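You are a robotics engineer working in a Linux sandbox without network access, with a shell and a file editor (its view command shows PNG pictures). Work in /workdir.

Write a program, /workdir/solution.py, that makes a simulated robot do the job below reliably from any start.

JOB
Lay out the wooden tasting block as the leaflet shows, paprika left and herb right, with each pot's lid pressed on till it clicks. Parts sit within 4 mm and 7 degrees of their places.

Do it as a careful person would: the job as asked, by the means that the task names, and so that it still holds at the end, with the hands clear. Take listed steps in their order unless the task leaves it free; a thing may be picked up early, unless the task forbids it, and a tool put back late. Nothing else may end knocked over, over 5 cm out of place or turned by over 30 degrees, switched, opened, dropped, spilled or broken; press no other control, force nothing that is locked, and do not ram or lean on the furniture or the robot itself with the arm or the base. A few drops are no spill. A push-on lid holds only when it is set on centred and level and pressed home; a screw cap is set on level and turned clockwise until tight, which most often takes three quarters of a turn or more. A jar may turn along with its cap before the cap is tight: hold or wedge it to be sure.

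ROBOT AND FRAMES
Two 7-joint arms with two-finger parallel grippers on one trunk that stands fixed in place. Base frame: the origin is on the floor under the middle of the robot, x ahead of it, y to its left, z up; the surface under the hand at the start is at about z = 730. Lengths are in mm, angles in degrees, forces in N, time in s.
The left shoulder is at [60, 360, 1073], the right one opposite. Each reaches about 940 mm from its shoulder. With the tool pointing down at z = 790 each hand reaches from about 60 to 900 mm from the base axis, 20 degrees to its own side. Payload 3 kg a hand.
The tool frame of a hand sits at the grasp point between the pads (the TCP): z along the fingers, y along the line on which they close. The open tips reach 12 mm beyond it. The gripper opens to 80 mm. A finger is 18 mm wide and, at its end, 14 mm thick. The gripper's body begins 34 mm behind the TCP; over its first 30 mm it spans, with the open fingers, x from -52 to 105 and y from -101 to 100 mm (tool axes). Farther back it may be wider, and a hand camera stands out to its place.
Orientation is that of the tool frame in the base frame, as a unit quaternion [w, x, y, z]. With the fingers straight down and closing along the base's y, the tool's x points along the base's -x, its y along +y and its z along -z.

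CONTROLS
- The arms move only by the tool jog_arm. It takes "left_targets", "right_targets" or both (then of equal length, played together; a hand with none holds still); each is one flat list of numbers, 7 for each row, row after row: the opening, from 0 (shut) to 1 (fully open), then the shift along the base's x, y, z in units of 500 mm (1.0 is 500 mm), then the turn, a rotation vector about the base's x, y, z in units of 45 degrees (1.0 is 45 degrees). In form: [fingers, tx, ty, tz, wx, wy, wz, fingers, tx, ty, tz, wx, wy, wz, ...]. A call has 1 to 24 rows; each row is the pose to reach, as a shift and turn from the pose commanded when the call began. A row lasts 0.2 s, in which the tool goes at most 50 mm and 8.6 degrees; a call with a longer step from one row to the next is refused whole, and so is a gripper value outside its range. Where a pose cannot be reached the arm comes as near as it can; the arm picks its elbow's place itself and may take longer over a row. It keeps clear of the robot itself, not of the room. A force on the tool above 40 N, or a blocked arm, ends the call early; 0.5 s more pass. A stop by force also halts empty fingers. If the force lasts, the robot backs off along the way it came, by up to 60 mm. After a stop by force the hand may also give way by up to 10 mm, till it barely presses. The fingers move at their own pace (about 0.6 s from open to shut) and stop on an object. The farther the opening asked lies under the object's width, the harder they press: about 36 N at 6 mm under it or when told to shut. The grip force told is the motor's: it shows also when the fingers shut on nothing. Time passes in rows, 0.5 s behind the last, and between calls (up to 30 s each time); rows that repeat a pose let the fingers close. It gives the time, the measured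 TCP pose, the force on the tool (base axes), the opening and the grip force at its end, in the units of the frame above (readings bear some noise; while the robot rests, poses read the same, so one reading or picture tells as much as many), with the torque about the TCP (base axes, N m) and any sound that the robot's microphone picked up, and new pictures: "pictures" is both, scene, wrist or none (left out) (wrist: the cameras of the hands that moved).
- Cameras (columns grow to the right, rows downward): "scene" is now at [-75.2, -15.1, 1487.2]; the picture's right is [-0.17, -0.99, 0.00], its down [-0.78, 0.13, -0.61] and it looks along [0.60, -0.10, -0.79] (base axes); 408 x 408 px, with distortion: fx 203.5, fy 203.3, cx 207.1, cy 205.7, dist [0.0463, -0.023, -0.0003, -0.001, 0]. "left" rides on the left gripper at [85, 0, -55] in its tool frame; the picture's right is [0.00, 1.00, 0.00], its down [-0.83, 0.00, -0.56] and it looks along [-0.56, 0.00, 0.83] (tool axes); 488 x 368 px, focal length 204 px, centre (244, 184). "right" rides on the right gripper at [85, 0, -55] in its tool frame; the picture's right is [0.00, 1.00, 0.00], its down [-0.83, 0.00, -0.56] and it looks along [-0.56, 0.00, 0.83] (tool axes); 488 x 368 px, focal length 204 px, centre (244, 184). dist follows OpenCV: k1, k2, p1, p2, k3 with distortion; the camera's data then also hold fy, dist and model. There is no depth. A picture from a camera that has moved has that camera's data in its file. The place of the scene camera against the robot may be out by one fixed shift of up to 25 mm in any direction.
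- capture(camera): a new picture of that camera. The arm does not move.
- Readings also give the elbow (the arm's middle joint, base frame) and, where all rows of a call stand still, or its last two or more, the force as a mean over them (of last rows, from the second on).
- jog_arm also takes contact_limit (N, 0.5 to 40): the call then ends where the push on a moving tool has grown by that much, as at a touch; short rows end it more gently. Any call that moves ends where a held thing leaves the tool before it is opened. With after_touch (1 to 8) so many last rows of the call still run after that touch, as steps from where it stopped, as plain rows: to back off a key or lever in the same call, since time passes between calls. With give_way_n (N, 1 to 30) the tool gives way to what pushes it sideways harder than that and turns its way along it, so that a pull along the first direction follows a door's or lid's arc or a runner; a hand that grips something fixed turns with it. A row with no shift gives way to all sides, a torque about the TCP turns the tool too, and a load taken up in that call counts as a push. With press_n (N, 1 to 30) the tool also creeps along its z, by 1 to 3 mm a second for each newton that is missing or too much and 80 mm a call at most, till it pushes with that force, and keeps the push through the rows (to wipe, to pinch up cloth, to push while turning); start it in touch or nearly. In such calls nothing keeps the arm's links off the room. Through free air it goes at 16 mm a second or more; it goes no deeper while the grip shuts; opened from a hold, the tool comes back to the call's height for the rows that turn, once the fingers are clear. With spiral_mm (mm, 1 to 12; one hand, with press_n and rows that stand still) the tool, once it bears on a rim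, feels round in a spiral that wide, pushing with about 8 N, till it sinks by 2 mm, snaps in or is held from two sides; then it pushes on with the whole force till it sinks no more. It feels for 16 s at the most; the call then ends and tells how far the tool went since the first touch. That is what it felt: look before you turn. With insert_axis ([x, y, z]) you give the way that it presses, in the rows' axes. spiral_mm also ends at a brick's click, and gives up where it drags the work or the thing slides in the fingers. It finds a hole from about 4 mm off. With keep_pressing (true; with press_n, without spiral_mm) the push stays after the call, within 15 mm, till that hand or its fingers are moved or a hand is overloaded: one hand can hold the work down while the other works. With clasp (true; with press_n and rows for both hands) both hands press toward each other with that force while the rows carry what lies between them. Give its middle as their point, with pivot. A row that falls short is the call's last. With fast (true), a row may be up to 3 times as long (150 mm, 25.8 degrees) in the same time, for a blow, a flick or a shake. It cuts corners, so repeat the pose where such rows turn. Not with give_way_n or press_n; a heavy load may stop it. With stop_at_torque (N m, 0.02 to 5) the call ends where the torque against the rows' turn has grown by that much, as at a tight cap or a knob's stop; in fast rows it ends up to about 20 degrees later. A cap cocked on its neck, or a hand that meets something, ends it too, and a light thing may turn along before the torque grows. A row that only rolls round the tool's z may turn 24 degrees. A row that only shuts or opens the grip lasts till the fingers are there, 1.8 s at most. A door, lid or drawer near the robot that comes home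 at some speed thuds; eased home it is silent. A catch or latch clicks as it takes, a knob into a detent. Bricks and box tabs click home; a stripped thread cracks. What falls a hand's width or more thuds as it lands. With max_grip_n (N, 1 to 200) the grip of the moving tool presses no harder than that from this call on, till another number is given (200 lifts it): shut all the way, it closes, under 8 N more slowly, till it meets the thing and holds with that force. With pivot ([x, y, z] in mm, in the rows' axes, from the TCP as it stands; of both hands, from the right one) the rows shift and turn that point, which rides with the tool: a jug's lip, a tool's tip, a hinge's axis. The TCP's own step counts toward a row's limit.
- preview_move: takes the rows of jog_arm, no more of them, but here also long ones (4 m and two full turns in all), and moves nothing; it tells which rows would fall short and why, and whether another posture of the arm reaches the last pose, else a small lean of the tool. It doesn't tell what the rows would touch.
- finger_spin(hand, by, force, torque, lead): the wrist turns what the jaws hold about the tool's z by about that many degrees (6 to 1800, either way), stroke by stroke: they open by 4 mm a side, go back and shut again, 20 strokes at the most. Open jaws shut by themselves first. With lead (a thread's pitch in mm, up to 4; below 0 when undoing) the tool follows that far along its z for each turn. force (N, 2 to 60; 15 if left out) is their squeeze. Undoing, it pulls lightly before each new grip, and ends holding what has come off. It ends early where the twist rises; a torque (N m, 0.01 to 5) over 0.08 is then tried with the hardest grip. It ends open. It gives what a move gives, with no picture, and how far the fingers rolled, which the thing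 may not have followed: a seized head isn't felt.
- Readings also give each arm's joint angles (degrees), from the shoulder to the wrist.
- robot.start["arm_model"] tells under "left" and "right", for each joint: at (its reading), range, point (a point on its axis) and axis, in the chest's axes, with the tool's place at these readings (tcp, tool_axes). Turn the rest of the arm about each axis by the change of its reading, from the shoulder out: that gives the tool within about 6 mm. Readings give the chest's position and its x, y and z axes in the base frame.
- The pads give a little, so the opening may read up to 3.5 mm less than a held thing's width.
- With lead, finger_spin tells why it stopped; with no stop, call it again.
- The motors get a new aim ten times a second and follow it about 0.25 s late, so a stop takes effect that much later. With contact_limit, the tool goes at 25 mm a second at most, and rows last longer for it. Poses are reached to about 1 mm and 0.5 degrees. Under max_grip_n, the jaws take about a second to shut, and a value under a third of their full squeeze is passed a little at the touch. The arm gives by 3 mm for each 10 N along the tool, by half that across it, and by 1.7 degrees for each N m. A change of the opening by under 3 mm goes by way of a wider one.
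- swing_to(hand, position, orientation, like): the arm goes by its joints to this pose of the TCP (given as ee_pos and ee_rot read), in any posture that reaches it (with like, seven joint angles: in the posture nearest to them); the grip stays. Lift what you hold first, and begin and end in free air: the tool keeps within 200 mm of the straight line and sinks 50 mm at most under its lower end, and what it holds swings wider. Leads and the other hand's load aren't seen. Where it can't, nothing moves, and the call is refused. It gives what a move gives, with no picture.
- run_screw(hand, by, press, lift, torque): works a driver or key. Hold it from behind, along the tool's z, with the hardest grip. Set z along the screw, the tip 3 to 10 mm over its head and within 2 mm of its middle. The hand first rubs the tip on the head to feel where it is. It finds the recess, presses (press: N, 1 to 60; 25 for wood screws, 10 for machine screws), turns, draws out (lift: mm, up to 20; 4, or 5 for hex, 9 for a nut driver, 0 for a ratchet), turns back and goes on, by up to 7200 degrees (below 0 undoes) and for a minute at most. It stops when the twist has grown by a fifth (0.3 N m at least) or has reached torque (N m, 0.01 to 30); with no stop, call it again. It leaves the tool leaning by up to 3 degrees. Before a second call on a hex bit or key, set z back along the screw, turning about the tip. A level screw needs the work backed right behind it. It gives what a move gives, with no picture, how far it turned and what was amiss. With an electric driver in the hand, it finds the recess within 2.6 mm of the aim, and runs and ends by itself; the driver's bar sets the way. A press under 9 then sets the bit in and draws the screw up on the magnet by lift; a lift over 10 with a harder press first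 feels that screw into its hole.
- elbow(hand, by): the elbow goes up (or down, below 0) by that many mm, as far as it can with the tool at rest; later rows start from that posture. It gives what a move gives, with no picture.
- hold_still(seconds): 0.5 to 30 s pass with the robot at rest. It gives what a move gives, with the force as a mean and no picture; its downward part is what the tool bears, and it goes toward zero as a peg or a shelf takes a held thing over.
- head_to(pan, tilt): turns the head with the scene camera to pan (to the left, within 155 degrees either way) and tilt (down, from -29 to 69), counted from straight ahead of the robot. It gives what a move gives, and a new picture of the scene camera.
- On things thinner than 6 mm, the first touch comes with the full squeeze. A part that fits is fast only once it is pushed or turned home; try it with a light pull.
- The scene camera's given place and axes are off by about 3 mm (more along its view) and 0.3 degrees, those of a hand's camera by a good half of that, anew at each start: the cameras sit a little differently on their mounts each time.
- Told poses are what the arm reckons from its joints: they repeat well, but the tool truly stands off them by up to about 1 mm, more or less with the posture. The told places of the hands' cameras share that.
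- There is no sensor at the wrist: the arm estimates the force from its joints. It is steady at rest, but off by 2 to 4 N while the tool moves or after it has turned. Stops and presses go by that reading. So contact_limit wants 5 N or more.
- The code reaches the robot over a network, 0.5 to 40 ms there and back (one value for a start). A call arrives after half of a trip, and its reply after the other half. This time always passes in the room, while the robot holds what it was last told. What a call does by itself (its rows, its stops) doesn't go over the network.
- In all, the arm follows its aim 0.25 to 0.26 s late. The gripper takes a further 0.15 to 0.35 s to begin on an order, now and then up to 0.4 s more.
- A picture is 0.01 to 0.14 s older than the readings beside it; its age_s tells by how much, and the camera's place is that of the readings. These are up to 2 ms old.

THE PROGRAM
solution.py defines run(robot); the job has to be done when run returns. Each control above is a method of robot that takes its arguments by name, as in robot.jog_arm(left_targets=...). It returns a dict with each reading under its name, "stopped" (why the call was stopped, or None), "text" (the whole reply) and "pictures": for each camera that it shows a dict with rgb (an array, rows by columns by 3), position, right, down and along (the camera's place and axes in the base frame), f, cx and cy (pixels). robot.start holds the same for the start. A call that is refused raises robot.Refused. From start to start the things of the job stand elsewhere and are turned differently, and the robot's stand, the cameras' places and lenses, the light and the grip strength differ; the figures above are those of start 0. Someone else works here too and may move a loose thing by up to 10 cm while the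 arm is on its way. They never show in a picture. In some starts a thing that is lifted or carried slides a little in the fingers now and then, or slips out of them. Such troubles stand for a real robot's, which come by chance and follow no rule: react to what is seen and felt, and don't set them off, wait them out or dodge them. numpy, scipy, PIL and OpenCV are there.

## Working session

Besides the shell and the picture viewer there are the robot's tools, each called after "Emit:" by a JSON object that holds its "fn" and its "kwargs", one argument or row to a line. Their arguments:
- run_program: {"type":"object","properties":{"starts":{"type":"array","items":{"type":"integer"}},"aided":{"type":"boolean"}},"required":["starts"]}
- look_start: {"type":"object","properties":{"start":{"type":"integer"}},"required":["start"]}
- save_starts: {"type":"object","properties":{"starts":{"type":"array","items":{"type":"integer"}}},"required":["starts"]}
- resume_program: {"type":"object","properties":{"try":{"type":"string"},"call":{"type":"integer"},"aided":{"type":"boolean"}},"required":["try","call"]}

Start 0 reads:
time_s: 0.0
left_ee_pos: [600.8, 32.3, 986.8]
left_ee_rot: [0.0, 0.0, 1.0, 0.0]
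left_wrist_force: [0.0, 0.0, 0.0]
left_wrist_torque: [0.0, 0.0, 0.0]
left_opening: 80.1
left_grip_force: 0.0
left_joint angles: [26.1, 19.2, 5.6, 105.5, -2.2, 55.3, 32.6]
left_elbow: [218.8, 273.0, 1344.0]
right_ee_pos: [504.3, -382.2, 1079.7]
right_ee_rot: [0.0, -0.001, 1.0, -0.001]
right_wrist_force: [0.0, 0.0, 0.0]
right_wrist_torque: [0.0, 0.0, 0.0]
right_opening: 80.1
right_grip_force: 0.0
right_joint angles: [-4.6, -18.0, 1.7, 136.8, 0.4, 61.3, -3.4]
right_elbow: [41.0, -356.1, 1398.9]
chest position: [0.1, 0.0, 1073.0]
chest axes: [[1.0, 0.0, 0.0], [0.0, 1.0, 0.0], [0.0, 0.0, 1.0]]
head pan, tilt: [-9.7, 52.3]
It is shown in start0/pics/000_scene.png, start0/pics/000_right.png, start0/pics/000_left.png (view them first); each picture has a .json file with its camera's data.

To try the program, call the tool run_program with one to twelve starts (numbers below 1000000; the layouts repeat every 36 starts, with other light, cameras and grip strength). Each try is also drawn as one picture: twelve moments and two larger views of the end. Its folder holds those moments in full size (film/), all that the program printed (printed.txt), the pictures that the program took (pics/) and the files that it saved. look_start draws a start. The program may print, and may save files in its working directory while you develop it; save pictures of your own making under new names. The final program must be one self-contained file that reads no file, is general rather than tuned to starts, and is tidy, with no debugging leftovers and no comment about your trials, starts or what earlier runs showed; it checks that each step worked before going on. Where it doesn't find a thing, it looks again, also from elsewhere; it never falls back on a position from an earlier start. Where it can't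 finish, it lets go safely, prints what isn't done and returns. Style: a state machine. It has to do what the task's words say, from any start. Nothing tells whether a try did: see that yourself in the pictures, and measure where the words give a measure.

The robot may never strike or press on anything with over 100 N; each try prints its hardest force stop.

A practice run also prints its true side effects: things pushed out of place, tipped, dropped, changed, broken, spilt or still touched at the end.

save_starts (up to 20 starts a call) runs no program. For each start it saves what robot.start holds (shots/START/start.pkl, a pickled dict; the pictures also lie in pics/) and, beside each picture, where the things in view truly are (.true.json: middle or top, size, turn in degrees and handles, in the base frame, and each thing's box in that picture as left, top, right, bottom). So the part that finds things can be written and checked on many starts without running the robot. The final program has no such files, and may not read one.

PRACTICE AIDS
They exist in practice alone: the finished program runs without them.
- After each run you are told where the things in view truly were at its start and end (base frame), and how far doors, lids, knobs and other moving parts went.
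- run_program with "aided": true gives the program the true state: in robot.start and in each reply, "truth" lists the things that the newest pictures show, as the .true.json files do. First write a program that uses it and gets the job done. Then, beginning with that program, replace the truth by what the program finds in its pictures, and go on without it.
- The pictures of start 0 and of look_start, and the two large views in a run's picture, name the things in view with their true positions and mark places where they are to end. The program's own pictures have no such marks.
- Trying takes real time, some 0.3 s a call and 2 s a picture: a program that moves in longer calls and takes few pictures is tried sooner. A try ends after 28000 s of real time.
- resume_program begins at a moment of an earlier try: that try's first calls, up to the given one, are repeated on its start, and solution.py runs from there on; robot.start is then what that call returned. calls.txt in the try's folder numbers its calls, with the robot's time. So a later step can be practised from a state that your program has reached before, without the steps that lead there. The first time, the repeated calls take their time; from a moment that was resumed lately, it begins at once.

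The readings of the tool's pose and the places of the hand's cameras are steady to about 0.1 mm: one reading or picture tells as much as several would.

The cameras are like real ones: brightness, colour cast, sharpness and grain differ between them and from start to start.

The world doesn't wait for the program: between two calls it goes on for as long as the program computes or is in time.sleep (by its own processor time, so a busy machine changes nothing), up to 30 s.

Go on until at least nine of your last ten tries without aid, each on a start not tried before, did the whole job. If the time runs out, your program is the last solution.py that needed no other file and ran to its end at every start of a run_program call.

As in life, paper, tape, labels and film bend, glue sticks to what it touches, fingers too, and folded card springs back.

```bash
cd /workdir; ls -laR . | head -50; cat start0/pics/*.json
```

```text
.:
total 16
drwxr-xr-x  4 agent agent 4096 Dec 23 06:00 .
drwxr-xr-x 22 root  root  4096 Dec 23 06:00 ..
drwxr-xr-x  2 agent agent 4096 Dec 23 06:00 pics
drwxr-xr-x  3 agent agent 4096 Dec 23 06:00 start0

./pics:
total 8
drwxr-xr-x 2 agent agent 4096 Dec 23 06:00 .
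drwxr-xr-x 4 agent agent 4096 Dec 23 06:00 ..

./start0:
total 12
drwxr-xr-x 3 agent agent 4096 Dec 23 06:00 .
drwxr-xr-x 4 agent agent 4096 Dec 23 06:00 ..
drwxr-xr-x 2 agent agent 4096 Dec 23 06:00 pics

./start0/pics:
total 816
drwxr-xr-x 2 agent agent   4096 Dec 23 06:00 .
drwxr-xr-x 3 agent agent   4096 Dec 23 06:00 ..
-rw-r--r-- 1 agent agent    192 Jan  1  1970 000_left.json
-rw-r--r-- 1 agent agent 255188 Jan  1  1970 000_left.png
-rw-r--r-- 1 agent agent    195 Jan  1  1970 000_right.json
-rw-r--r-- 1 agent agent 313167 Jan  1  1970 000_right.png
-rw-r--r-- 1 agent agent    273 Jan  1  1970 000_scene.json
-rw-r--r-- 1 agent agent 238896 Jan  1  1970 000_scene.png
{"position": [516.8, 33.0, 1043.0], "right": [-0.0013, 1.0, 0.0012], "down": [0.8261, 0.0004, 0.5636], "along": [0.5636, 0.0017, -0.8261], "f": 203.6, "cx": 244.0, "cy": 184.0, "age_s": 0.032}{"position": [418.8, -381.5, 1136.3], "right": [-0.0035, 1.0, -0.0011], "down": [0.8267, 0.0035, 0.5627], "along": [0.5627, 0.0011, -0.8267], "f": 203.6, "cx": 244.0, "cy": 184.0, "age_s": 0.044}{"position": [-75.2, -15.1, 1487.2], "right": [-0.168, -0.9858, 0.0], "down": [-0.7803, 0.133, -0.6111], "along": [0.6024, -0.1027, -0.7915], "f": 203.5, "cx": 207.1, "cy": 205.7, "fy": 203.3, "dist": [0.0463, -0.023, -0.0003, -0.001, 0], "model": "radial", "age_s": 0.036}
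```

View /workdir/start0/pics/000_scene.png

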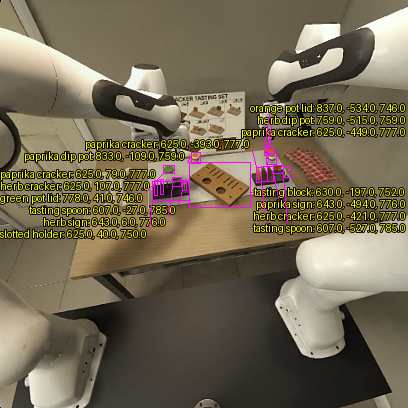

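View /workdir/start0/pics/000_left.png

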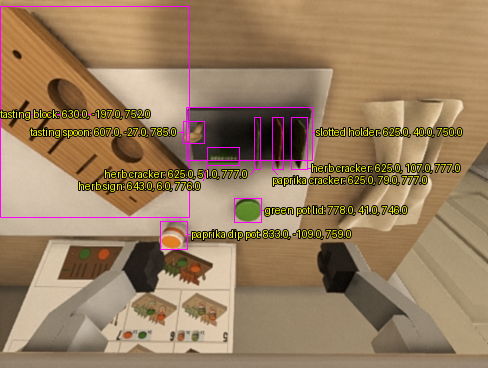

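View /workdir/start0/pics/000_right.png

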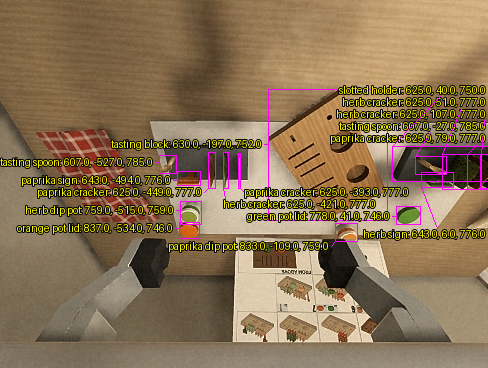

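Emit:
{"fn": "save_starts", "kwargs": {
  "starts": [0,1,2,3,4,5,6,7,8,9,10,11,12,13,14,15,16,17,18,19]
}}

```text
shots/0: start.pkl, pics/000_scene.true.json, pics/000_right.true.json, pics/000_left.true.json
shots/1: start.pkl, pics/000_scene.true.json, pics/000_right.true.json, pics/000_left.true.json
shots/2: start.pkl, pics/000_scene.true.json, pics/000_right.true.json, pics/000_left.true.json
shots/3: start.pkl, pics/000_scene.true.json, pics/000_right.true.json, pics/000_left.true.json
shots/4: start.pkl, pics/000_scene.true.json, pics/000_right.true.json, pics/000_left.true.json
shots/5: start.pkl, pics/000_scene.true.json, pics/000_right.true.json, pics/000_left.true.json
shots/6: start.pkl, pics/000_scene.true.json, pics/000_right.true.json, pics/000_left.true.json
shots/7: start.pkl, pics/000_scene.true.json, pics/000_right.true.json, pics/000_left.true.json
shots/8: start.pkl, pics/000_scene.true.json, pics/000_right.true.json, pics/000_left.true.json
shots/9: start.pkl, pics/000_scene.true.json, pics/000_right.true.json, pics/000_left.true.json
shots/10: start.pkl, pics/000_scene.true.json, pics/000_right.true.json, pics/000_left.true.json
shots/11: start.pkl, pics/000_scene.true.json, pics/000_right.true.json, pics/000_left.true.json
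shots/12: start.pkl, pics/000_scene.true.json, pics/000_right.true.json, pics/000_left.true.json
shots/13: start.pkl, pics/000_scene.true.json, pics/000_right.true.json, pics/000_left.true.json
shots/14: start.pkl, pics/000_scene.true.json, pics/000_right.true.json, pics/000_left.true.json
shots/15: start.pkl, pics/000_scene.true.json, pics/000_right.true.json, pics/000_left.true.json
shots/16: start.pkl, pics/000_scene.true.json, pics/000_right.true.json, pics/000_left.true.json
shots/17: start.pkl, pics/000_scene.true.json, pics/000_right.true.json, pics/000_left.true.json
shots/18: start.pkl, pics/000_scene.true.json, pics/000_right.true.json, pics/000_left.true.json
shots/19: start.pkl, pics/000_scene.true.json, pics/000_right.true.json, pics/000_left.true.json
```

Emit:
{"fn": "look_start", "kwargs": {
  "start": 1
}}

```text
time_s: 0.0
left_ee_pos: [412.5, 587.8, 1071.2]
left_ee_rot: [0.0, -0.002, 1.0, 0.0]
left_wrist_force: [0.0, 0.0, 0.0]
left_wrist_torque: [0.0, 0.0, 0.0]
left_opening: 80.0
left_grip_force: 0.1
left_joint angles: [-32.8, -22.1, 0.0, 141.8, 0.0, 60.3, -32.7]
left_elbow: [24.1, 337.0, 1397.1]
right_ee_pos: [244.7, -606.1, 963.3]
right_ee_rot: [0.0, 0.0, 1.0, 0.0]
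right_wrist_force: [0.0, 0.0, 0.0]
right_wrist_torque: [0.0, 0.0, 0.0]
right_opening: 80.0
right_grip_force: 0.0
right_joint angles: [-21.9, -40.8, -36.4, 167.7, -29.9, 51.2, -31.3]
right_elbow: [-103.0, -346.9, 1355.0]
chest position: [-0.1, -0.1, 1073.2]
chest axes: [[1.0, 0.0004, 0.0], [-0.0004, 1.0, 0.0], [0.0, 0.0, 1.0]]
head pan, tilt: [-2.6, 36.4]
pictures: runs/002_start1/pics/000_scene.png, runs/002_start1/pics/000_right.png, runs/002_start1/pics/000_left.png
```

```bash
cd /workdir; ls -R shots/0 runs; cat shots/0/pics/000_scene.true.json; echo; python3 -c "
import pickle
d=pickle.load(open('shots/0/start.pkl','rb'))
for k,v in d.items():
    if k=='pictures':
        for c,p in v.items(): print(c,{a:(b.shape if hasattr(b,'shape') and b.ndim>1 else b) for a,b in p.items()})
    else: print(k,repr(v))
"; nproc; free -g; python3 -V; pip list 2>/dev/null
```

```text
runs:
002_start1

runs/002_start1:
pics

runs/002_start1/pics:
000_left.json
000_left.png
000_right.json
000_right.png
000_scene.json
000_scene.png

shots/0:
pics
start.pkl

shots/0/pics:
000_left.json
000_left.png
000_left.true.json
000_right.json
000_right.png
000_right.true.json
000_scene.json
000_scene.png
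000_scene.true.json
{"time_s": 0.0, "things": [{"name": "tasting block", "centre": [630.0, -197.0, 752.0], "size": [260.0, 150.0, 24.0], "yaw": -143.0, "tilt": 0, "foot_top_z": [740.0, 764.0], "box": [189, 162, 250, 207]}, {"name": "paprika cracker", "centre": [625.0, -393.0, 777.0], "size": [3.0, 54.0, 67.0], "yaw": -90.0, "tilt": 0, "foot_top_z": [744.0, 811.0], "box": [256, 167, 261, 182]}, {"name": "paprika cracker", "centre": [625.0, 79.0, 777.0], "size": [3.0, 54.0, 67.0], "yaw": -90.0, "tilt": 0, "foot_top_z": [744.0, 811.0], "box": [160, 179, 163, 194]}, {"name": "paprika cracker", "centre": [625.0, -449.0, 777.0], "size": [3.0, 54.0, 67.0], "yaw": -90.0, "tilt": 0, "foot_top_z": [744.0, 811.0], "box": [267, 166, 273, 181]}, {"name": "paprika dip pot", "centre": [833.0, -109.0, 759.0], "size": [44.0, 44.0, 38.0], "yaw": 61.0, "tilt": 0, "foot_top_z": [740.0, 778.0], "box": [191, 152, 200, 163]}, {"name": "tasting spoon", "centre": [607.0, -27.0, 785.0], "size": [21.0, 8.0, 82.0], "yaw": -90.0, "tilt": 0, "foot_top_z": [744.0, 826.0], "box": [182, 180, 186, 190]}, {"name": "paprika sign", "centre": [643.0, -494.0, 776.0], "size": [42.0, 4.0, 64.0], "yaw": -90.0, "tilt": 0, "foot_top_z": [744.0, 808.0], "box": [273, 165, 283, 173]}, {"name": "herb cracker", "centre": [625.0, 107.0, 777.0], "size": [3.0, 54.0, 67.0], "yaw": -90.0, "tilt": 0, "foot_top_z": [744.0, 811.0], "box": [154, 180, 157, 195]}, {"name": "herb cracker", "centre": [625.0, -421.0, 777.0], "size": [3.0, 54.0, 67.0], "yaw": -90.0, "tilt": 0, "foot_top_z": [744.0, 811.0], "box": [261, 166, 267, 181]}, {"name": "herb cracker", "centre": [625.0, 51.0, 777.0], "size": [3.0, 54.0, 67.0], "yaw": -90.0, "tilt": 0, "foot_top_z": [744.0, 811.0]}, {"name": "herb dip pot", "centre": [759.0, -515.0, 759.0], "size":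 [44.0, 44.0, 38.0], "yaw": -117.0, "tilt": 0, "foot_top_z": [740.0, 778.0], "box": [266, 153, 276, 164]}, {"name": "tasting spoon", "centre": [607.0, -527.0, 785.0], "size": [21.0, 8.0, 82.0], "yaw": -90.0, "tilt": 0, "foot_top_z": [744.0, 826.0], "box": [283, 167, 291, 177]}, {"name": "herb sign", "centre": [643.0, 6.0, 776.0], "size": [42.0, 4.0, 64.0], "yaw": -90.0, "tilt": 0, "foot_top_z": [744.0, 808.0], "box": [172, 177, 181, 186]}, {"name": "orange pot lid", "centre": [837.0, -534.0, 746.0], "size": [51.0, 51.0, 12.0], "yaw": -167.0, "tilt": 0, "foot_top_z": [740.0, 752.0], "box": [264, 147, 274, 155]}, {"name": "green pot lid", "centre": [778.0, 41.0, 746.0], "size": [51.0, 51.0, 12.0], "yaw": 125.0, "tilt": 0, "foot_top_z": [740.0, 752.0], "box": [163, 165, 174, 173]}, {"name": "slotted holder", "centre": [625.0, 40.0, 750.0], "size": [170.0, 75.0, 20.0], "yaw": -90.0, "tilt": 0, "foot_top_z": [740.0, 760.0], "box": [152, 181, 189, 200]}]}
stopped None
text 'time_s: 0.0\nleft_ee_pos: [600.8, 32.3, 986.8]\nleft_ee_rot: [0.0, 0.0, 1.0, 0.0]\nleft_wrist_force: [0.0, 0.0, 0.0]\nleft_wrist_torque: [0.0, 0.0, 0.0]\nleft_opening: 80.1\nleft_grip_force: 0.0\nleft_joint angles: [26.1, 19.2, 5.6, 105.5, -2.2, 55.3, 32.6]\nleft_elbow: [218.8, 273.0, 1344.0]\nright_ee_pos: [504.3, -382.2, 1079.7]\nright_ee_rot: [0.0, -0.001, 1.0, -0.001]\nright_wrist_force: [0.0, 0.0, 0.0]\nright_wrist_torque: [0.0, 0.0, 0.0]\nright_opening: 80.1\nright_grip_force: 0.0\nright_joint angles: [-4.6, -18.0, 1.7, 136.8, 0.4, 61.3, -3.4]\nright_elbow: [41.0, -356.1, 1398.9]\nchest position: [0.1, 0.0, 1073.0]\nchest axes: [[1.0, 0.0, 0.0], [0.0, 1.0, 0.0], [0.0, 0.0, 1.0]]\nhead pan, tilt: [-9.7, 52.3]'
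time_s 0.0
left_ee_pos [600.8, 32.3, 986.8]
left_ee_rot [0.0, 0.0, 1.0, 0.0]
left_wrist_force [0.0, 0.0, 0.0]
left_wrist_torque [0.0, 0.0, 0.0]
left_opening 80.1
left_grip_force 0.0
left_joint angles [26.1, 19.2, 5.6, 105.5, -2.2, 55.3, 32.6]
left_elbow [218.8, 273.0, 1344.0]
right_ee_pos [504.3, -382.2, 1079.7]
right_ee_rot [0.0, -0.001, 1.0, -0.001]
right_wrist_force [0.0, 0.0, 0.0]
right_wrist_torque [0.0, 0.0, 0.0]
right_opening 80.1
right_grip_force 0.0
right_joint angles [-4.6, -18.0, 1.7, 136.8, 0.4, 61.3, -3.4]
right_elbow [41.0, -356.1, 1398.9]
chest position [0.1, 0.0, 1073.0]
chest axes [[1.0, 0.0, 0.0], [0.0, 1.0, 0.0], [0.0, 0.0, 1.0]]
head pan, tilt [-9.7, 52.3]
scene {'position': array([ -75.2,  -15.1, 1487.2]), 'right': array([-0.168 , -0.9858,  0.    ]), 'down': array([-0.7803,  0.133 , -0.6111]), 'along': array([ 0.6024, -0.1027, -0.7915]), 'f': 203.5, 'cx': 207.1, 'cy': 205.7, 'fy': 203.3, 'dist': array([ 0.0463, -0.023 , -0.0003, -0.001 ,  0.    ]), 'model': 'radial', 'age_s': 0.036, 'rgb': (408, 408, 3)}
right {'position': array([ 418.8, -381.5, 1136.3]), 'right': array([-0.0035,  1.    , -0.0011]), 'down': array([0.8267, 0.0035, 0.5627]), 'along': array([ 0.5627,  0.0011, -0.8267]), 'f': 203.6, 'cx': 244.0, 'cy': 184.0, 'age_s': 0.044, 'rgb': (368, 488, 3)}
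left {'position': array([ 516.8,   33. , 1043. ]), 'right': array([-0.0013,  1.    ,  0.0012]), 'down': array([8.261e-01, 4.000e-04, 5.636e-01]), 'along': array([ 0.5636,  0.0017, -0.8261]), 'f': 203.6, 'cx': 244.0, 'cy': 184.0, 'age_s': 0.032, 'rgb': (368, 488, 3)}
arm_model {'left': {'at': [26.13, 19.21, 5.55, 105.53, -2.22, 55.33, 32.65], 'range': [[-164.0, 164.0], [-99.0, 99.0], [-164.0, 164.0], [6.0, 174.0], [-164.0, 164.0], [-33.0, 179.0], [-209.0, 119.0]], 'point': [[60.0, 360.0, 0.0], [60.0, 360.0, 0.0], [153.4, 314.2, 298.4], [219.5, 272.9, 271.4], [526.7, 79.9, 120.9], [526.7, 79.9, 120.9], [600.8, 32.5, 14.0]], 'axis': [[0.0, 0.0, -1.0], [0.4403, 0.8978, 0.0], [-0.2955, 0.1449, -0.9443], [0.5203, 0.8534, -0.0319], [-0.6928, 0.4437, 0.5684], [0.5393, 0.8421, 0.0], [-0.0004, 0.0002, 1.0]], 'slides': [False, False, False, False, False, False, False], 'tcp': [600.9, 32.4, -86.0], 'tool_axes': [[-1.0, -0.0002, -0.0004], [-0.0002, 1.0, -0.0002], [0.0004, -0.0002, -1.0]]}, 'right': {'at': [-4.63, -18.03, 1.71, 136.76, 0.44, 61.27, -3.36], 'range': [[-164.0, 164.0], [-99.0, 99.0], [-164.0, 164.0], [6.0, 174.0], [-164.0, 164.0], [-33.0, 179.0], [-209.0, 119.0]], 'point': [[60.0, -360.0, 0.0], [60.0, -360.0, 0.0], [-37.5, -352.1, 300.5], [40.9, -356.0, 326.0], [416.7, -376.8, 213.7], [416.7, -376.8, 213.7], [504.5, -382.0, 106.7]], 'axis': [[0.0, 0.0, 1.0], [0.0808, 0.9967, 0.0], [-0.3085, 0.025, 0.9509], [0.0524, 0.9986, -0.0092], [0.8754, -0.0504, -0.4808], [0.0561, 0.9984, -0.0025], [-0.0003, -0.0025, -1.0]], 'slides': [False, False, False, False, False, False, False], 'tcp': [504.5, -382.2, 6.7], 'tool_axes': [[-1.0, -0.0025, 0.0003], [-0.0025, 1.0, -0.0025], [-0.0003, -0.0025, -1.0]]}}
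2
               total        used        free      shared  buff/cache   available
Mem:               3           0           3           0           0           3
Swap:              0           0           0
Python 3.13.15
```

View /workdir/runs/002_start1/pics/000_scene.png

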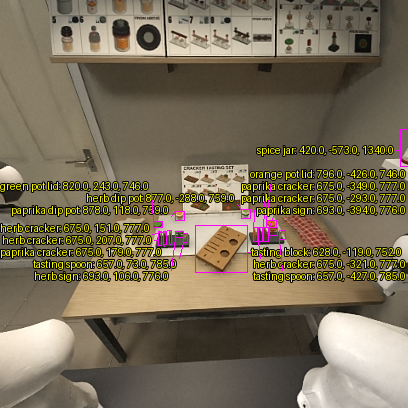

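Emit:
{"fn": "save_starts", "kwargs": {
  "starts": [20,21,22,23,24,25,26,27,28,29,30,31,32,33,34,35]
}}

```text
shots/20: start.pkl, pics/000_scene.true.json, pics/000_right.true.json, pics/000_left.true.json
shots/21: start.pkl, pics/000_scene.true.json, pics/000_right.true.json, pics/000_left.true.json
shots/22: start.pkl, pics/000_scene.true.json, pics/000_right.true.json, pics/000_left.true.json
shots/23: start.pkl, pics/000_scene.true.json, pics/000_right.true.json, pics/000_left.true.json
shots/24: start.pkl, pics/000_scene.true.json, pics/000_right.true.json, pics/000_left.true.json
shots/25: start.pkl, pics/000_scene.true.json, pics/000_right.true.json, pics/000_left.true.json
shots/26: start.pkl, pics/000_scene.true.json, pics/000_right.true.json, pics/000_left.true.json
shots/27: start.pkl, pics/000_scene.true.json, pics/000_right.true.json, pics/000_left.true.json
shots/28: start.pkl, pics/000_scene.true.json, pics/000_right.true.json, pics/000_left.true.json
shots/29: start.pkl, pics/000_scene.true.json, pics/000_right.true.json, pics/000_left.true.json
shots/30: start.pkl, pics/000_scene.true.json, pics/000_right.true.json, pics/000_left.true.json
shots/31: start.pkl, pics/000_scene.true.json, pics/000_right.true.json, pics/000_left.true.json
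shots/32: start.pkl, pics/000_scene.true.json, pics/000_right.true.json, pics/000_left.true.json
shots/33: start.pkl, pics/000_scene.true.json, pics/000_right.true.json, pics/000_left.true.json
shots/34: start.pkl, pics/000_scene.true.json, pics/000_right.true.json, pics/000_left.true.json
shots/35: start.pkl, pics/000_scene.true.json, pics/000_right.true.json, pics/000_left.true.json
```

```bash
cd /workdir; python3 -c "
import cv2,numpy as np,scipy,PIL
print(cv2.__version__,np.__version__,scipy.__version__,PIL.__version__)
import json,pickle
for s in range(20):
    T={}
    d=pickle.load(open(f'shots/{s}/start.pkl','rb'))
    print('---',s,d['left_ee_pos'],d['right_ee_pos'],d['head pan, tilt'])
    seen=set()
    for c in ['scene','left','right']:
        for t in json.load(open(f'shots/{s}/pics/000_{c}.true.json'))['things']:
            k=(t['name'],tuple(t['centre']))
            if k in seen: continue
            seen.add(k); T.setdefault(t['name'],[]).append((t['centre'],t['yaw'],t['size']))
    if s<8:
      for n in sorted(T): print('  ',n,[(a,b) for a,b,c in T[n]], T[n][0][2])
    else: print(T['tasting block'], list(T))
"
```

```text
4.12.0 2.3.5 1.16.1 12.3.0
--- 0 [600.8, 32.3, 986.8] [504.3, -382.2, 1079.7] [-9.7, 52.3]
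   green pot lid [([778.0, 41.0, 746.0], 125.0)] [51.0, 51.0, 12.0]
   herb cracker [([625.0, 107.0, 777.0], -90.0), ([625.0, -421.0, 777.0], -90.0), ([625.0, 51.0, 777.0], -90.0)] [3.0, 54.0, 67.0]
   herb dip pot [([759.0, -515.0, 759.0], -117.0)] [44.0, 44.0, 38.0]
   herb sign [([643.0, 6.0, 776.0], -90.0)] [42.0, 4.0, 64.0]
   orange pot lid [([837.0, -534.0, 746.0], -167.0)] [51.0, 51.0, 12.0]
   paprika cracker [([625.0, -393.0, 777.0], -90.0), ([625.0, 79.0, 777.0], -90.0), ([625.0, -449.0, 777.0], -90.0)] [3.0, 54.0, 67.0]
   paprika dip pot [([833.0, -109.0, 759.0], 61.0)] [44.0, 44.0, 38.0]
   paprika sign [([643.0, -494.0, 776.0], -90.0)] [42.0, 4.0, 64.0]
   slotted holder [([625.0, 40.0, 750.0], -90.0)] [170.0, 75.0, 20.0]
   tasting block [([630.0, -197.0, 752.0], -143.0)] [260.0, 150.0, 24.0]
   tasting spoon [([607.0, -27.0, 785.0], -90.0), ([607.0, -527.0, 785.0], -90.0)] [21.0, 8.0, 82.0]
--- 1 [412.5, 587.8, 1071.2] [244.7, -606.1, 963.3] [-2.6, 36.4]
   green pot lid [([820.0, 243.0, 746.0], 132.0)] [51.0, 51.0, 12.0]
   herb cracker [([675.0, 207.0, 777.0], -90.0), ([675.0, -321.0, 777.0], -90.0), ([675.0, 151.0, 777.0], -90.0)] [3.0, 54.0, 67.0]
   herb dip pot [([877.0, -288.0, 759.0], -136.0)] [44.0, 44.0, 38.0]
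   herb sign [([693.0, 106.0, 776.0], -90.0)] [42.0, 4.0, 64.0]
   orange pot lid [([796.0, -426.0, 746.0], 14.0)] [51.0, 51.0, 12.0]
   paprika cracker [([675.0, -293.0, 777.0], -90.0), ([675.0, 179.0, 777.0], -90.0), ([675.0, -349.0, 777.0], -90.0)] [3.0, 54.0, 67.0]
   paprika dip pot [([878.0, 118.0, 759.0], -97.0)] [44.0, 44.0, 38.0]
   paprika sign [([693.0, -394.0, 776.0], -90.0)] [42.0, 4.0, 64.0]
   spice jar [([420.0, -573.0, 1340.0], 168.0)] [43.0, 43.0, 100.0]
   tasting block [([628.0, -119.0, 752.0], -37.0)] [260.0, 150.0, 24.0]
   tasting spoon [([657.0, 73.0, 785.0], -90.0), ([657.0, -427.0, 785.0], -90.0)] [21.0, 8.0, 82.0]
--- 2 [628.8, 140.4, 1008.1] [500.9, -298.4, 1000.8] [-10.1, 52.9]
   green pot lid [([779.0, 199.0, 746.0], 50.0)] [51.0, 51.0, 12.0]
   herb cracker [([675.0, 207.0, 777.0], -90.0), ([675.0, -321.0, 777.0], -90.0), ([675.0, 151.0, 777.0], -90.0)] [3.0, 54.0, 67.0]
   herb dip pot [([798.0, -292.0, 759.0], 47.0)] [44.0, 44.0, 38.0]
   herb sign [([693.0, 106.0, 776.0], -90.0)] [42.0, 4.0, 64.0]
   orange pot lid [([868.0, -347.0, 746.0], 90.0)] [51.0, 51.0, 12.0]
   paprika cracker [([675.0, -293.0, 777.0], -90.0), ([675.0, 179.0, 777.0], -90.0), ([675.0, -349.0, 777.0], -90.0)] [3.0, 54.0, 67.0]
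   paprika dip pot [([861.0, 53.0, 759.0], 28.0)] [44.0, 44.0, 38.0]
   paprika sign [([693.0, -394.0, 776.0], -90.0)] [42.0, 4.0, 64.0]
   slotted holder [([675.0, 140.0, 750.0], -90.0)] [170.0, 75.0, 20.0]
   tasting block [([705.0, -110.0, 752.0], -90.0)] [260.0, 150.0, 24.0]
   tasting spoon [([657.0, 73.0, 785.0], -90.0), ([657.0, -427.0, 785.0], -90.0)] [21.0, 8.0, 82.0]
--- 3 [593.3, 136.2, 1028.1] [476.8, -394.1, 995.5] [-8.5, 53.4]
   green pot lid [([769.0, 158.0, 746.0], 97.0)] [51.0, 51.0, 12.0]
   herb cracker [([569.0, 171.0, 777.0], -90.0), ([565.0, -357.0, 777.0], -90.0), ([569.0, 115.0, 777.0], -90.0)] [3.0, 54.0, 67.0]
   herb dip pot [([662.0, -329.0, 759.0], -117.0)] [44.0, 44.0, 38.0]
   herb sign [([586.0, 70.0, 776.0], -90.0)] [42.0, 4.0, 64.0]
   orange pot lid [([776.0, -462.0, 746.0], -165.0)] [51.0, 51.0, 12.0]
   paprika cracker [([565.0, -329.0, 777.0], -90.0), ([569.0, 143.0, 777.0], -90.0), ([565.0, -385.0, 777.0], -90.0)] [3.0, 54.0, 67.0]
   paprika dip pot [([743.0, 38.0, 759.0], -103.0)] [44.0, 44.0, 38.0]
   paprika sign [([582.0, -430.0, 776.0], -90.0)] [42.0, 4.0, 64.0]
   slotted holder [([565.0, -396.0, 750.0], -90.0)] [170.0, 75.0, 20.0]
   tasting block [([562.0, -146.0, 752.0], 17.0)] [260.0, 150.0, 24.0]
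   tasting spoon [([550.0, 37.0, 785.0], -90.0), ([546.0, -463.0, 785.0], -90.0)] [21.0, 8.0, 82.0]
--- 4 [408.1, 45.6, 1081.6] [475.1, -346.9, 1070.7] [-14.9, 50.6]
   green pot lid [([794.0, 71.0, 746.0], 104.0)] [51.0, 51.0, 12.0]
   herb cracker [([625.0, 107.0, 777.0], -90.0), ([625.0, -421.0, 777.0], -90.0), ([625.0, 51.0, 777.0], -90.0)] [3.0, 54.0, 67.0]
   herb dip pot [([788.0, -294.0, 759.0], -127.0)] [44.0, 44.0, 38.0]
   herb sign [([643.0, 6.0, 776.0], -90.0)] [42.0, 4.0, 64.0]
   orange pot lid [([762.0, -474.0, 746.0], 152.0)] [51.0, 51.0, 12.0]
   paprika cracker [([625.0, -393.0, 777.0], -90.0), ([625.0, 79.0, 777.0], -90.0), ([625.0, -449.0, 777.0], -90.0)] [3.0, 54.0, 67.0]
   paprika dip pot [([765.0, -34.0, 759.0], -134.0)] [44.0, 44.0, 38.0]
   paprika sign [([643.0, -494.0, 776.0], -90.0)] [42.0, 4.0, 64.0]
   slotted holder [([625.0, -460.0, 750.0], -90.0)] [170.0, 75.0, 20.0]
   tasting block [([655.0, -210.0, 752.0], -90.0)] [260.0, 150.0, 24.0]
   tasting spoon [([607.0, -27.0, 785.0], -90.0), ([607.0, -527.0, 785.0], -90.0)] [21.0, 8.0, 82.0]
--- 5 [545.6, 98.0, 1054.1] [456.6, -258.5, 1005.7] [-13.9, 53.5]
   green pot lid [([854.0, 122.0, 746.0], -23.0)] [51.0, 51.0, 12.0]
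   herb cracker [([670.0, 188.0, 777.0], -93.0), ([644.0, -339.0, 777.0], -93.0), ([667.0, 133.0, 777.0], -93.0)] [3.0, 54.0, 67.0]
   herb dip pot [([821.0, -302.0, 759.0], 107.0)] [44.0, 44.0, 38.0]
   herb sign [([683.0, 87.0, 776.0], -93.0)] [42.0, 4.0, 64.0]
   orange pot lid [([830.0, -438.0, 746.0], 132.0)] [51.0, 51.0, 12.0]
   paprika cracker [([645.0, -311.0, 777.0], -93.0), ([669.0, 160.0, 777.0], -93.0), ([642.0, -367.0, 777.0], -93.0)] [3.0, 54.0, 67.0]
   paprika dip pot [([823.0, 35.0, 759.0], 125.0)] [44.0, 44.0, 38.0]
   paprika sign [([658.0, -413.0, 776.0], -93.0)] [42.0, 4.0, 64.0]
   slotted holder [([667.0, 122.0, 750.0], -93.0)] [170.0, 75.0, 20.0]
   tasting block [([646.0, -106.0, 752.0], -6.0)] [260.0, 150.0, 24.0]
   tasting spoon [([645.0, 56.0, 785.0], -93.0), ([620.0, -444.0, 785.0], -93.0)] [21.0, 8.0, 82.0]
--- 6 [602.7, 33.5, 1078.3] [402.0, -349.9, 1032.4] [-10.2, 54.5]
   green pot lid [([772.0, 37.0, 746.0], 177.0)] [51.0, 51.0, 12.0]
   herb cracker [([625.0, 157.0, 777.0], -90.0), ([625.0, -371.0, 777.0], -90.0), ([625.0, 101.0, 777.0], -90.0)] [3.0, 54.0, 67.0]
   herb dip pot [([774.0, -300.0, 759.0], 108.0)] [44.0, 44.0, 38.0]
   herb sign [([643.0, 56.0, 776.0], -90.0)] [42.0, 4.0, 64.0]
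   orange pot lid [([819.0, -385.0, 746.0], 8.0)] [51.0, 51.0, 12.0]
   paprika cracker [([625.0, -343.0, 777.0], -90.0), ([625.0, 129.0, 777.0], -90.0), ([625.0, -399.0, 777.0], -90.0)] [3.0, 54.0, 67.0]
   paprika dip pot [([772.0, -75.0, 759.0], -171.0)] [44.0, 44.0, 38.0]
   paprika sign [([643.0, -444.0, 776.0], -90.0)] [42.0, 4.0, 64.0]
   slotted holder [([625.0, 90.0, 750.0], -90.0)] [170.0, 75.0, 20.0]
   tasting block [([571.0, -116.0, 752.0], 170.0)] [260.0, 150.0, 24.0]
   tasting spoon [([607.0, 23.0, 785.0], -90.0), ([607.0, -477.0, 785.0], -90.0)] [21.0, 8.0, 82.0]
--- 7 [505.6, 136.6, 1016.0] [416.6, -318.8, 1038.5] [-8.2, 38.6]
   green pot lid [([736.0, 214.0, 746.0], -39.0)] [51.0, 51.0, 12.0]
   herb cracker [([572.0, 202.0, 777.0], -92.0), ([557.0, -326.0, 777.0], -92.0), ([570.0, 146.0, 777.0], -92.0)] [3.0, 54.0, 67.0]
   herb dip pot [([689.0, -293.0, 759.0], -171.0)] [44.0, 44.0, 38.0]
   herb sign [([587.0, 101.0, 776.0], -92.0)] [42.0, 4.0, 64.0]
   orange pot lid [([700.0, -376.0, 746.0], 142.0)] [51.0, 51.0, 12.0]
   paprika cracker [([558.0, -298.0, 777.0], -92.0), ([571.0, 174.0, 777.0], -92.0), ([557.0, -354.0, 777.0], -92.0)] [3.0, 54.0, 67.0]
   paprika dip pot [([714.0, 20.0, 759.0], -20.0)] [44.0, 44.0, 38.0]
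   paprika sign [([573.0, -399.0, 776.0], -92.0)] [42.0, 4.0, 64.0]
   slotted holder [([570.0, 135.0, 750.0], -92.0)] [170.0, 75.0, 20.0]
   tasting block [([541.0, -112.0, 752.0], 72.0)] [260.0, 150.0, 24.0]
   tasting spoon [([550.0, 69.0, 785.0], -92.0), ([536.0, -431.0, 785.0], -92.0)] [21.0, 8.0, 82.0]
--- 8 [482.0, 56.0, 1036.1] [404.7, -371.1, 990.3] [-9.3, 47.8]
[([571.0, -159.0, 752.0], -61.0, [260.0, 150.0, 24.0])] ['tasting block', 'paprika cracker', 'paprika dip pot', 'tasting spoon', 'paprika sign', 'herb cracker', 'herb dip pot', 'herb sign', 'orange pot lid', 'green pot lid', 'slotted holder']
--- 9 [569.8, 157.5, 1081.1] [561.0, -364.5, 1061.9] [-9.7, 56.5]
[([675.0, -112.0, 752.0], -57.0, [260.0, 150.0, 24.0])] ['tasting block', 'paprika cracker', 'paprika dip pot', 'tasting spoon', 'paprika sign', 'herb cracker', 'herb dip pot', 'herb sign', 'orange pot lid', 'green pot lid', 'slotted holder']
--- 10 [638.1, 134.4, 987.7] [455.6, -325.0, 989.7] [-2.3, 35.6]
[([705.0, -87.0, 752.0], 16.0, [260.0, 150.0, 24.0])] ['tasting block', 'paprika cracker', 'paprika dip pot', 'tasting spoon', 'paprika sign', 'herb cracker', 'herb dip pot', 'herb sign', 'orange pot lid', 'green pot lid', 'slotted holder']
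--- 11 [610.2, 161.5, 1003.2] [537.4, -232.8, 990.1] [0.1, 56.3]
[([677.0, -67.0, 752.0], -87.0, [260.0, 150.0, 24.0])] ['tasting block', 'paprika cracker', 'paprika dip pot', 'tasting spoon', 'paprika sign', 'herb cracker', 'herb dip pot', 'herb sign', 'orange pot lid', 'green pot lid', 'slotted holder']
--- 12 [549.8, 157.8, 1034.9] [537.5, -273.7, 1078.0] [-9.1, 39.3]
[([755.0, -110.0, 752.0], -90.0, [260.0, 150.0, 24.0])] ['tasting block', 'paprika cracker', 'paprika dip pot', 'tasting spoon', 'paprika sign', 'herb cracker', 'herb dip pot', 'herb sign', 'orange pot lid', 'green pot lid', 'slotted holder']
--- 13 [680.1, 155.8, 1066.3] [528.8, -302.0, 1088.9] [-5.7, 50.9]
[([564.0, -125.0, 752.0], 144.0, [260.0, 150.0, 24.0])] ['tasting block', 'paprika cracker', 'paprika dip pot', 'tasting spoon', 'paprika sign', 'herb cracker', 'herb dip pot', 'herb sign', 'orange pot lid', 'green pot lid', 'slotted holder']
--- 14 [617.2, 189.9, 984.3] [503.5, -374.5, 999.7] [-2.9, 39.6]
[([718.0, -84.0, 752.0], -175.0, [260.0, 150.0, 24.0])] ['tasting block', 'paprika cracker', 'paprika dip pot', 'tasting spoon', 'paprika sign', 'herb cracker', 'herb dip pot', 'herb sign', 'orange pot lid', 'green pot lid', 'slotted holder']
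--- 15 [581.5, 110.5, 1093.0] [249.7, -603.6, 963.1] [-0.6, 49.3]
[([705.0, -96.0, 752.0], -92.0, [260.0, 150.0, 24.0])] ['tasting block', 'paprika cracker', 'paprika dip pot', 'tasting spoon', 'paprika sign', 'herb cracker', 'herb dip pot', 'herb sign', 'orange pot lid', 'green pot lid', 'slotted holder']
--- 16 [548.9, 0.8, 1062.6] [522.7, -458.3, 1063.4] [-7.5, 54.3]
[([660.0, -223.0, 752.0], -35.0, [260.0, 150.0, 24.0])] ['tasting block', 'paprika cracker', 'paprika dip pot', 'tasting spoon', 'paprika sign', 'herb cracker', 'herb dip pot', 'herb sign', 'orange pot lid', 'green pot lid', 'slotted holder']
--- 17 [616.0, 166.6, 1001.0] [494.7, -402.1, 994.4] [-1.5, 37.6]
[([723.0, -134.0, 752.0], 83.0, [260.0, 150.0, 24.0])] ['tasting block', 'paprika cracker', 'paprika dip pot', 'tasting spoon', 'paprika sign', 'herb cracker', 'herb dip pot', 'herb sign', 'orange pot lid', 'green pot lid', 'slotted holder']
--- 18 [562.2, 139.2, 1010.8] [480.9, -269.8, 1031.6] [-6.0, 46.1]
[([657.0, -39.0, 752.0], 178.0, [260.0, 150.0, 24.0])] ['tasting block', 'paprika cracker', 'paprika dip pot', 'tasting spoon', 'paprika sign', 'herb cracker', 'herb dip pot', 'herb sign', 'orange pot lid', 'green pot lid', 'slotted holder']
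--- 19 [657.5, 5.1, 994.1] [486.3, -440.5, 998.2] [-15.3, 45.7]
[([645.0, -212.0, 752.0], -112.0, [260.0, 150.0, 24.0])] ['tasting block', 'paprika cracker', 'paprika dip pot', 'tasting spoon', 'paprika sign', 'herb cracker', 'herb dip pot', 'herb sign', 'orange pot lid', 'green pot lid', 'slotted holder']
```

```bash
cd /workdir; mkdir -p tmp; cat > tmp/m.py <<'E'
import pickle,numpy as np,cv2
from PIL import Image
def load(s): return pickle.load(open(f'/workdir/shots/{s}/start.pkl','rb'))
for g in range(3):
    ims=[]
    for s in range(g*12,g*12+12):
        im=load(s)['pictures']['scene']['rgb'].copy()
        cv2.putText(im,str(s),(5,20),0,0.7,(255,255,0),2)
        ims.append(im)
    Image.fromarray(np.vstack([np.hstack(ims[i*4:i*4+4]) for i in range(3)])).save(f'/workdir/tmp/scenes{g}.png')
d=load(0)
for c in ['left','right']:
    Image.fromarray(d['pictures'][c]['rgb']).resize((488*3,368*3),Image.BICUBIC).save(f'/workdir/tmp/s0_{c}.png')
E
python3 tmp/m.py
```

```text
(no output)
```

View /workdir/tmp/scenes0.png

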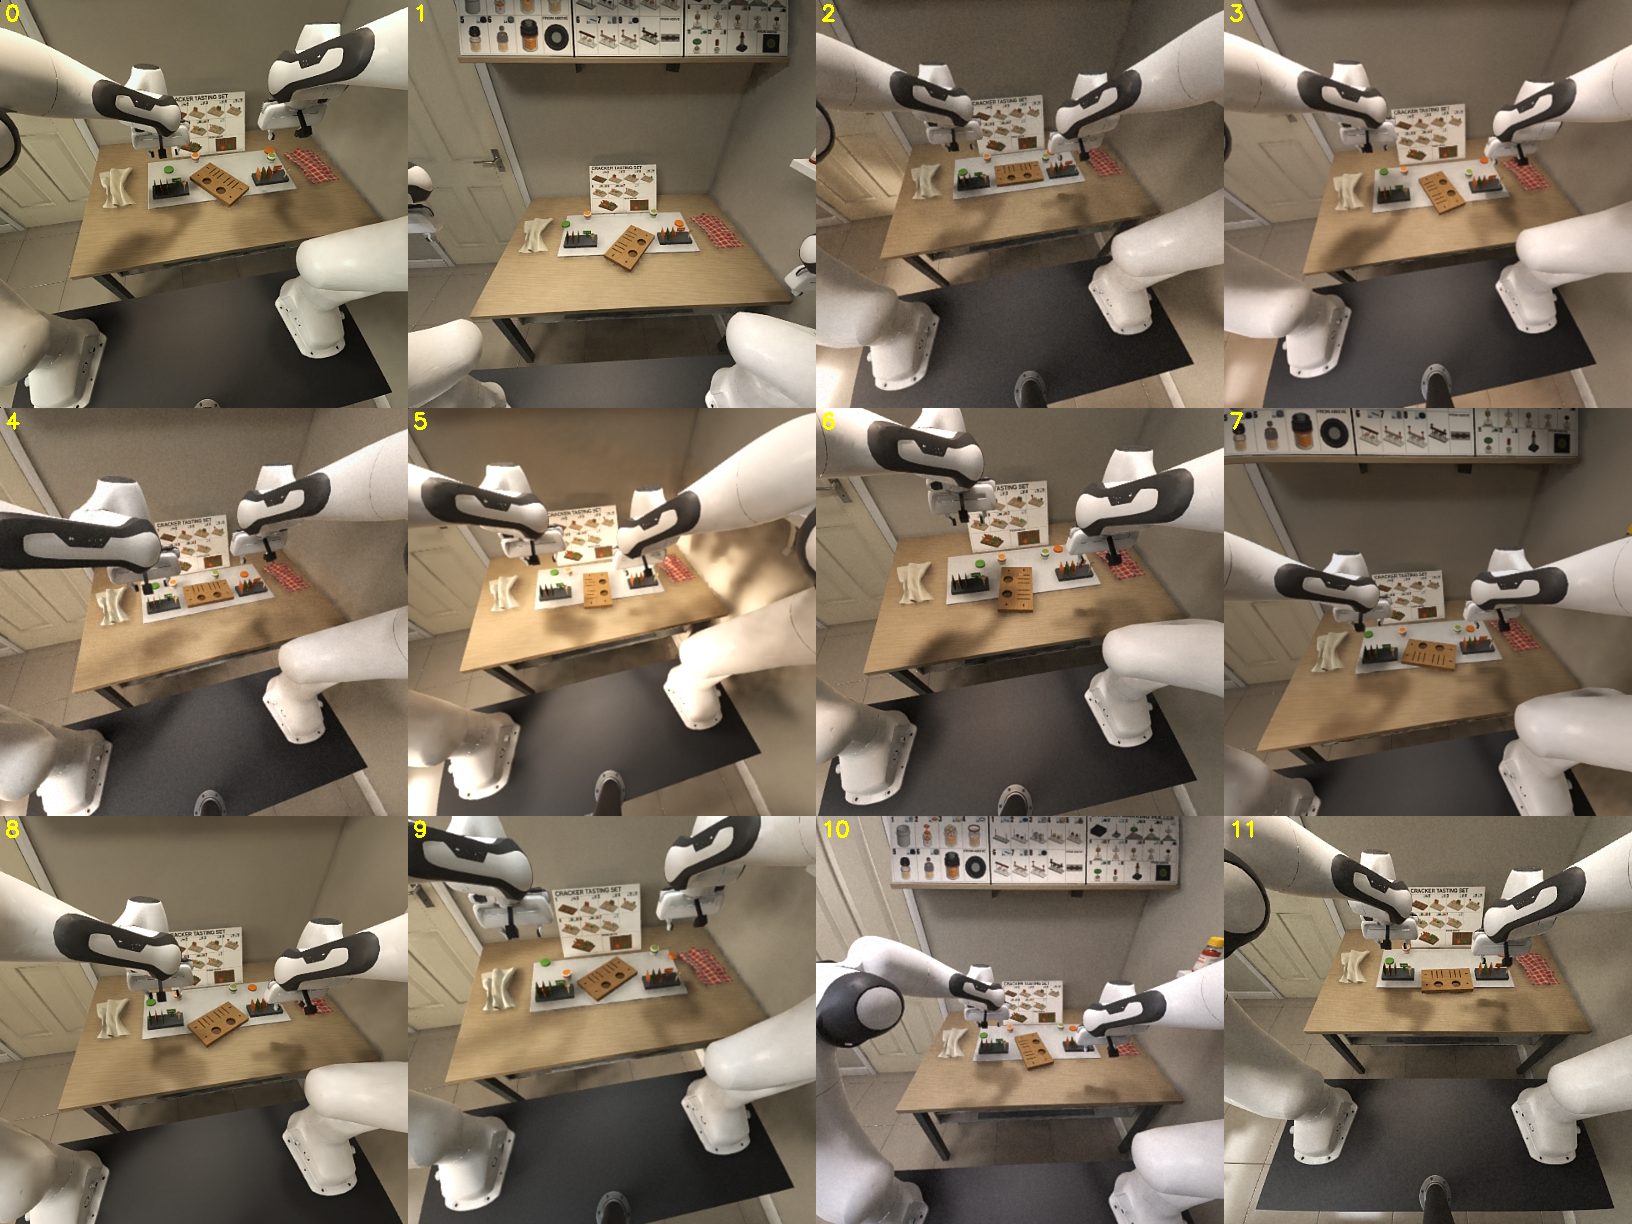

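View /workdir/tmp/s0_right.png

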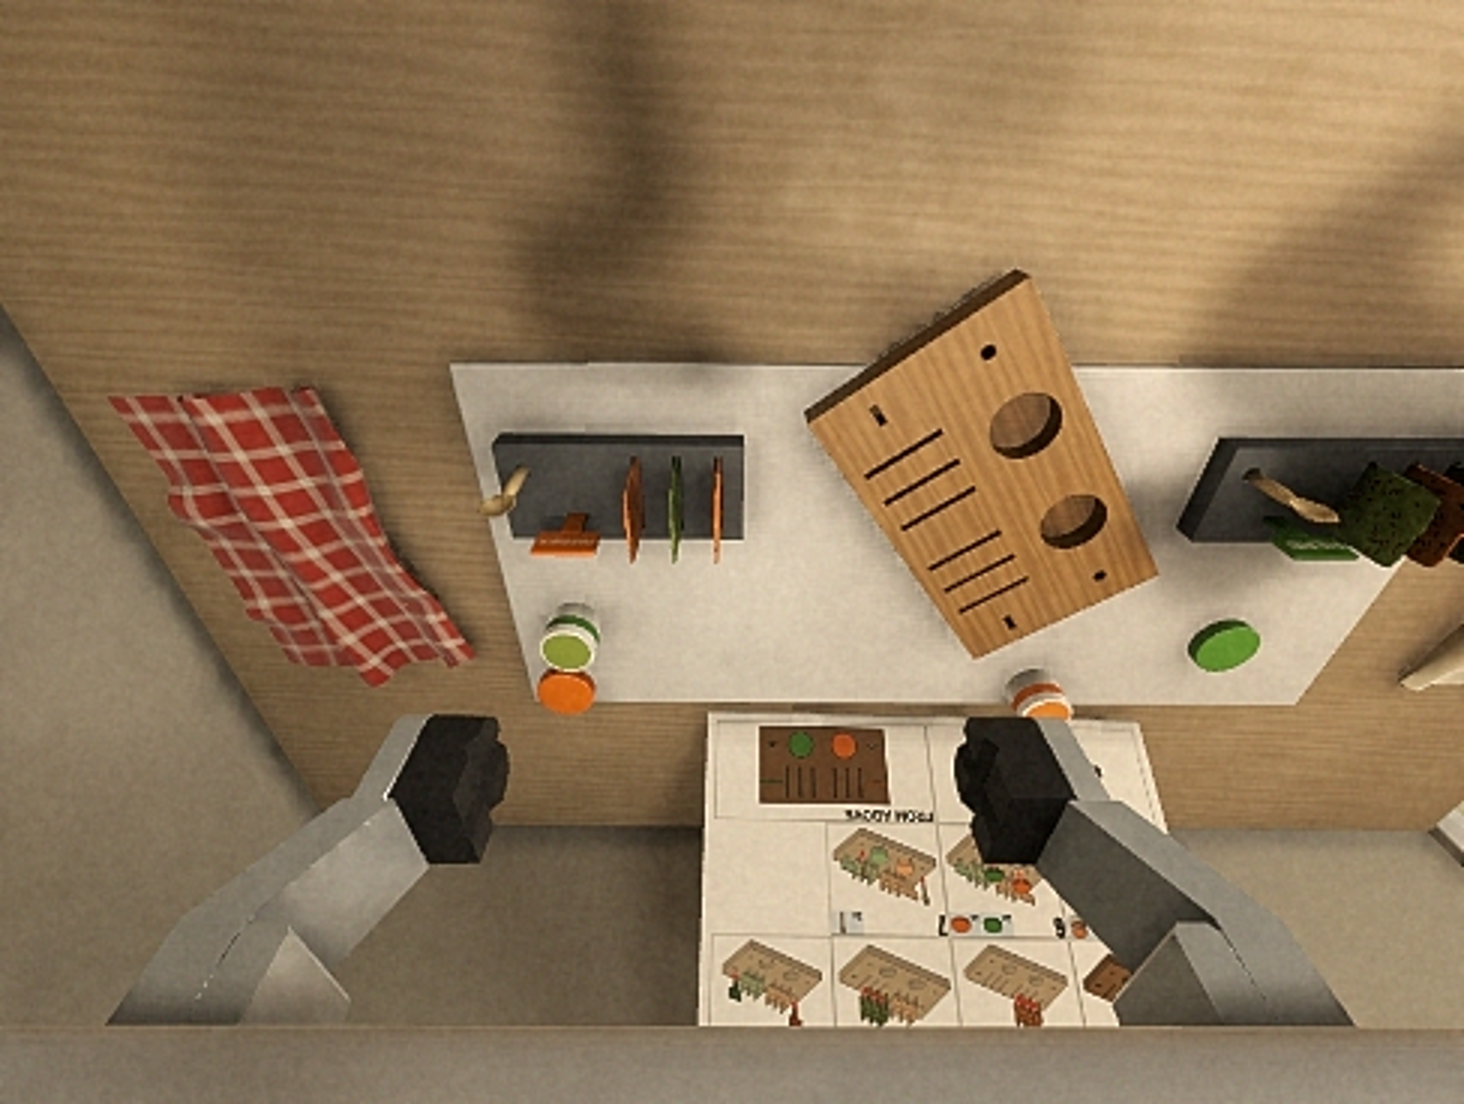

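```bash
cd /workdir; cat > tmp/lib.py <<'E'
import numpy as np, cv2, pickle
from scipy.spatial.transform import Rotation as Rot
def quat2R(q): return Rot.from_quat([q[1],q[2],q[3],q[0]]).as_matrix()
def R2quat(R):
    q=Rot.from_matrix(R).as_quat(); return [float(q[3]),float(q[0]),float(q[1]),float(q[2])]
DOWN=np.diag([-1.,1,-1])
def Rz(a): return Rot.from_euler('z',a,degrees=True).as_matrix()
def Ry(a): return Rot.from_euler('y',a,degrees=True).as_matrix()
def Rx(a): return Rot.from_euler('x',a,degrees=True).as_matrix()
class Bot:
    def __init__(s,robot):
        s.r=robot; s.last=robot.start; s.op={h:min(1,robot.start[h+'_opening']/80) for h in('left','right')}; s.log=[]
    def pos(s,h): return np.array(s.last[h+'_ee_pos'],float)
    def rot(s,h): return quat2R(s.last[h+'_ee_rot'])
    def upd(s,r,tag=''):
        s.last=r; return r
    def move(s,h,p=None,R=None,op=None,step=45,astep=8,hold=0,**kw):
        p=s.pos(h) if p is None else np.array(p,float); R=s.rot(h) if R is None else R
        if op is not None: s.op[h]=op/80
        d=p-s.pos(h); w=Rot.from_matrix(R@s.rot(h).T).as_rotvec(degrees=True)
        n=max(1,int(np.ceil(max(np.linalg.norm(d)/step,np.linalg.norm(w)/astep))))
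        if n+hold>24:
            f=20/n
            s.move(h,s.pos(h)+d*f*0.999,Rot.from_rotvec(w*f*0.999,degrees=True).as_matrix()@s.rot(h),step=step,astep=astep)
            return s.move(h,p,R,step=step,astep=astep,hold=hold,**kw)
        rows=[]
        for i in list(range(1,n+1))+[n]*hold:
            rows+=[s.op[h]]+list(d*i/n/500)+list(w*i/n/45)
        r=s.upd(s.r.jog_arm(**{h+'_targets':[float(x) for x in rows]},**kw))
        if r['stopped']: print('STOP',r['stopped'])
        return r
    def snap(s,h,tag):
        r=s.r.capture(camera=h); P=dict(r['pictures'][h]); P['tag']=tag
        P['ee']=(s.pos(h) if h!='scene' else None); P['R']=(s.rot(h) if h!='scene' else None); P['truth']=r.get('truth')
        s.log.append(P); return P
    def save(s,name='log.pkl'): pickle.dump(s.log,open(name,'wb'))
E
cat > tmp/mk.sh <<'E'
#!/bin/bash
cat /workdir/tmp/lib.py $1 > /workdir/solution.py
E
chmod +x tmp/mk.sh
cat > tmp/e1.py <<'E'
def run(robot):
    b=Bot(robot)
    print(robot.start.keys()); print(robot.start.get('truth'))
    b.move('left',[450,350,1000])
    R=Ry(-50)@DOWN
    for (x,y,z) in [(720,-210,930),(830,-290,930),(830,-210,930),(830,-130,930),(830,-130,860),(830,-210,860),(830,-290,860)]:
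        r=b.move('right',[x,y,z],R,hold=1)
        print(r['text'])
        b.snap('right','leaf')
    b.move('right',[700,-250,950],DOWN)
    for p,R in [((630,-197,900),Ry(20)@DOWN),((625,-460,860),Ry(20)@DOWN),((625,-460,860),DOWN),((625,-460,860),Rz(90)@DOWN),((760,-500,840),DOWN)]:
        r=b.move('right',p,R,hold=1); print(r['text'])
        b.snap('right','x')
    b.save()
E
tmp/mk.sh tmp/e1.py
```

```text
(no output)
```

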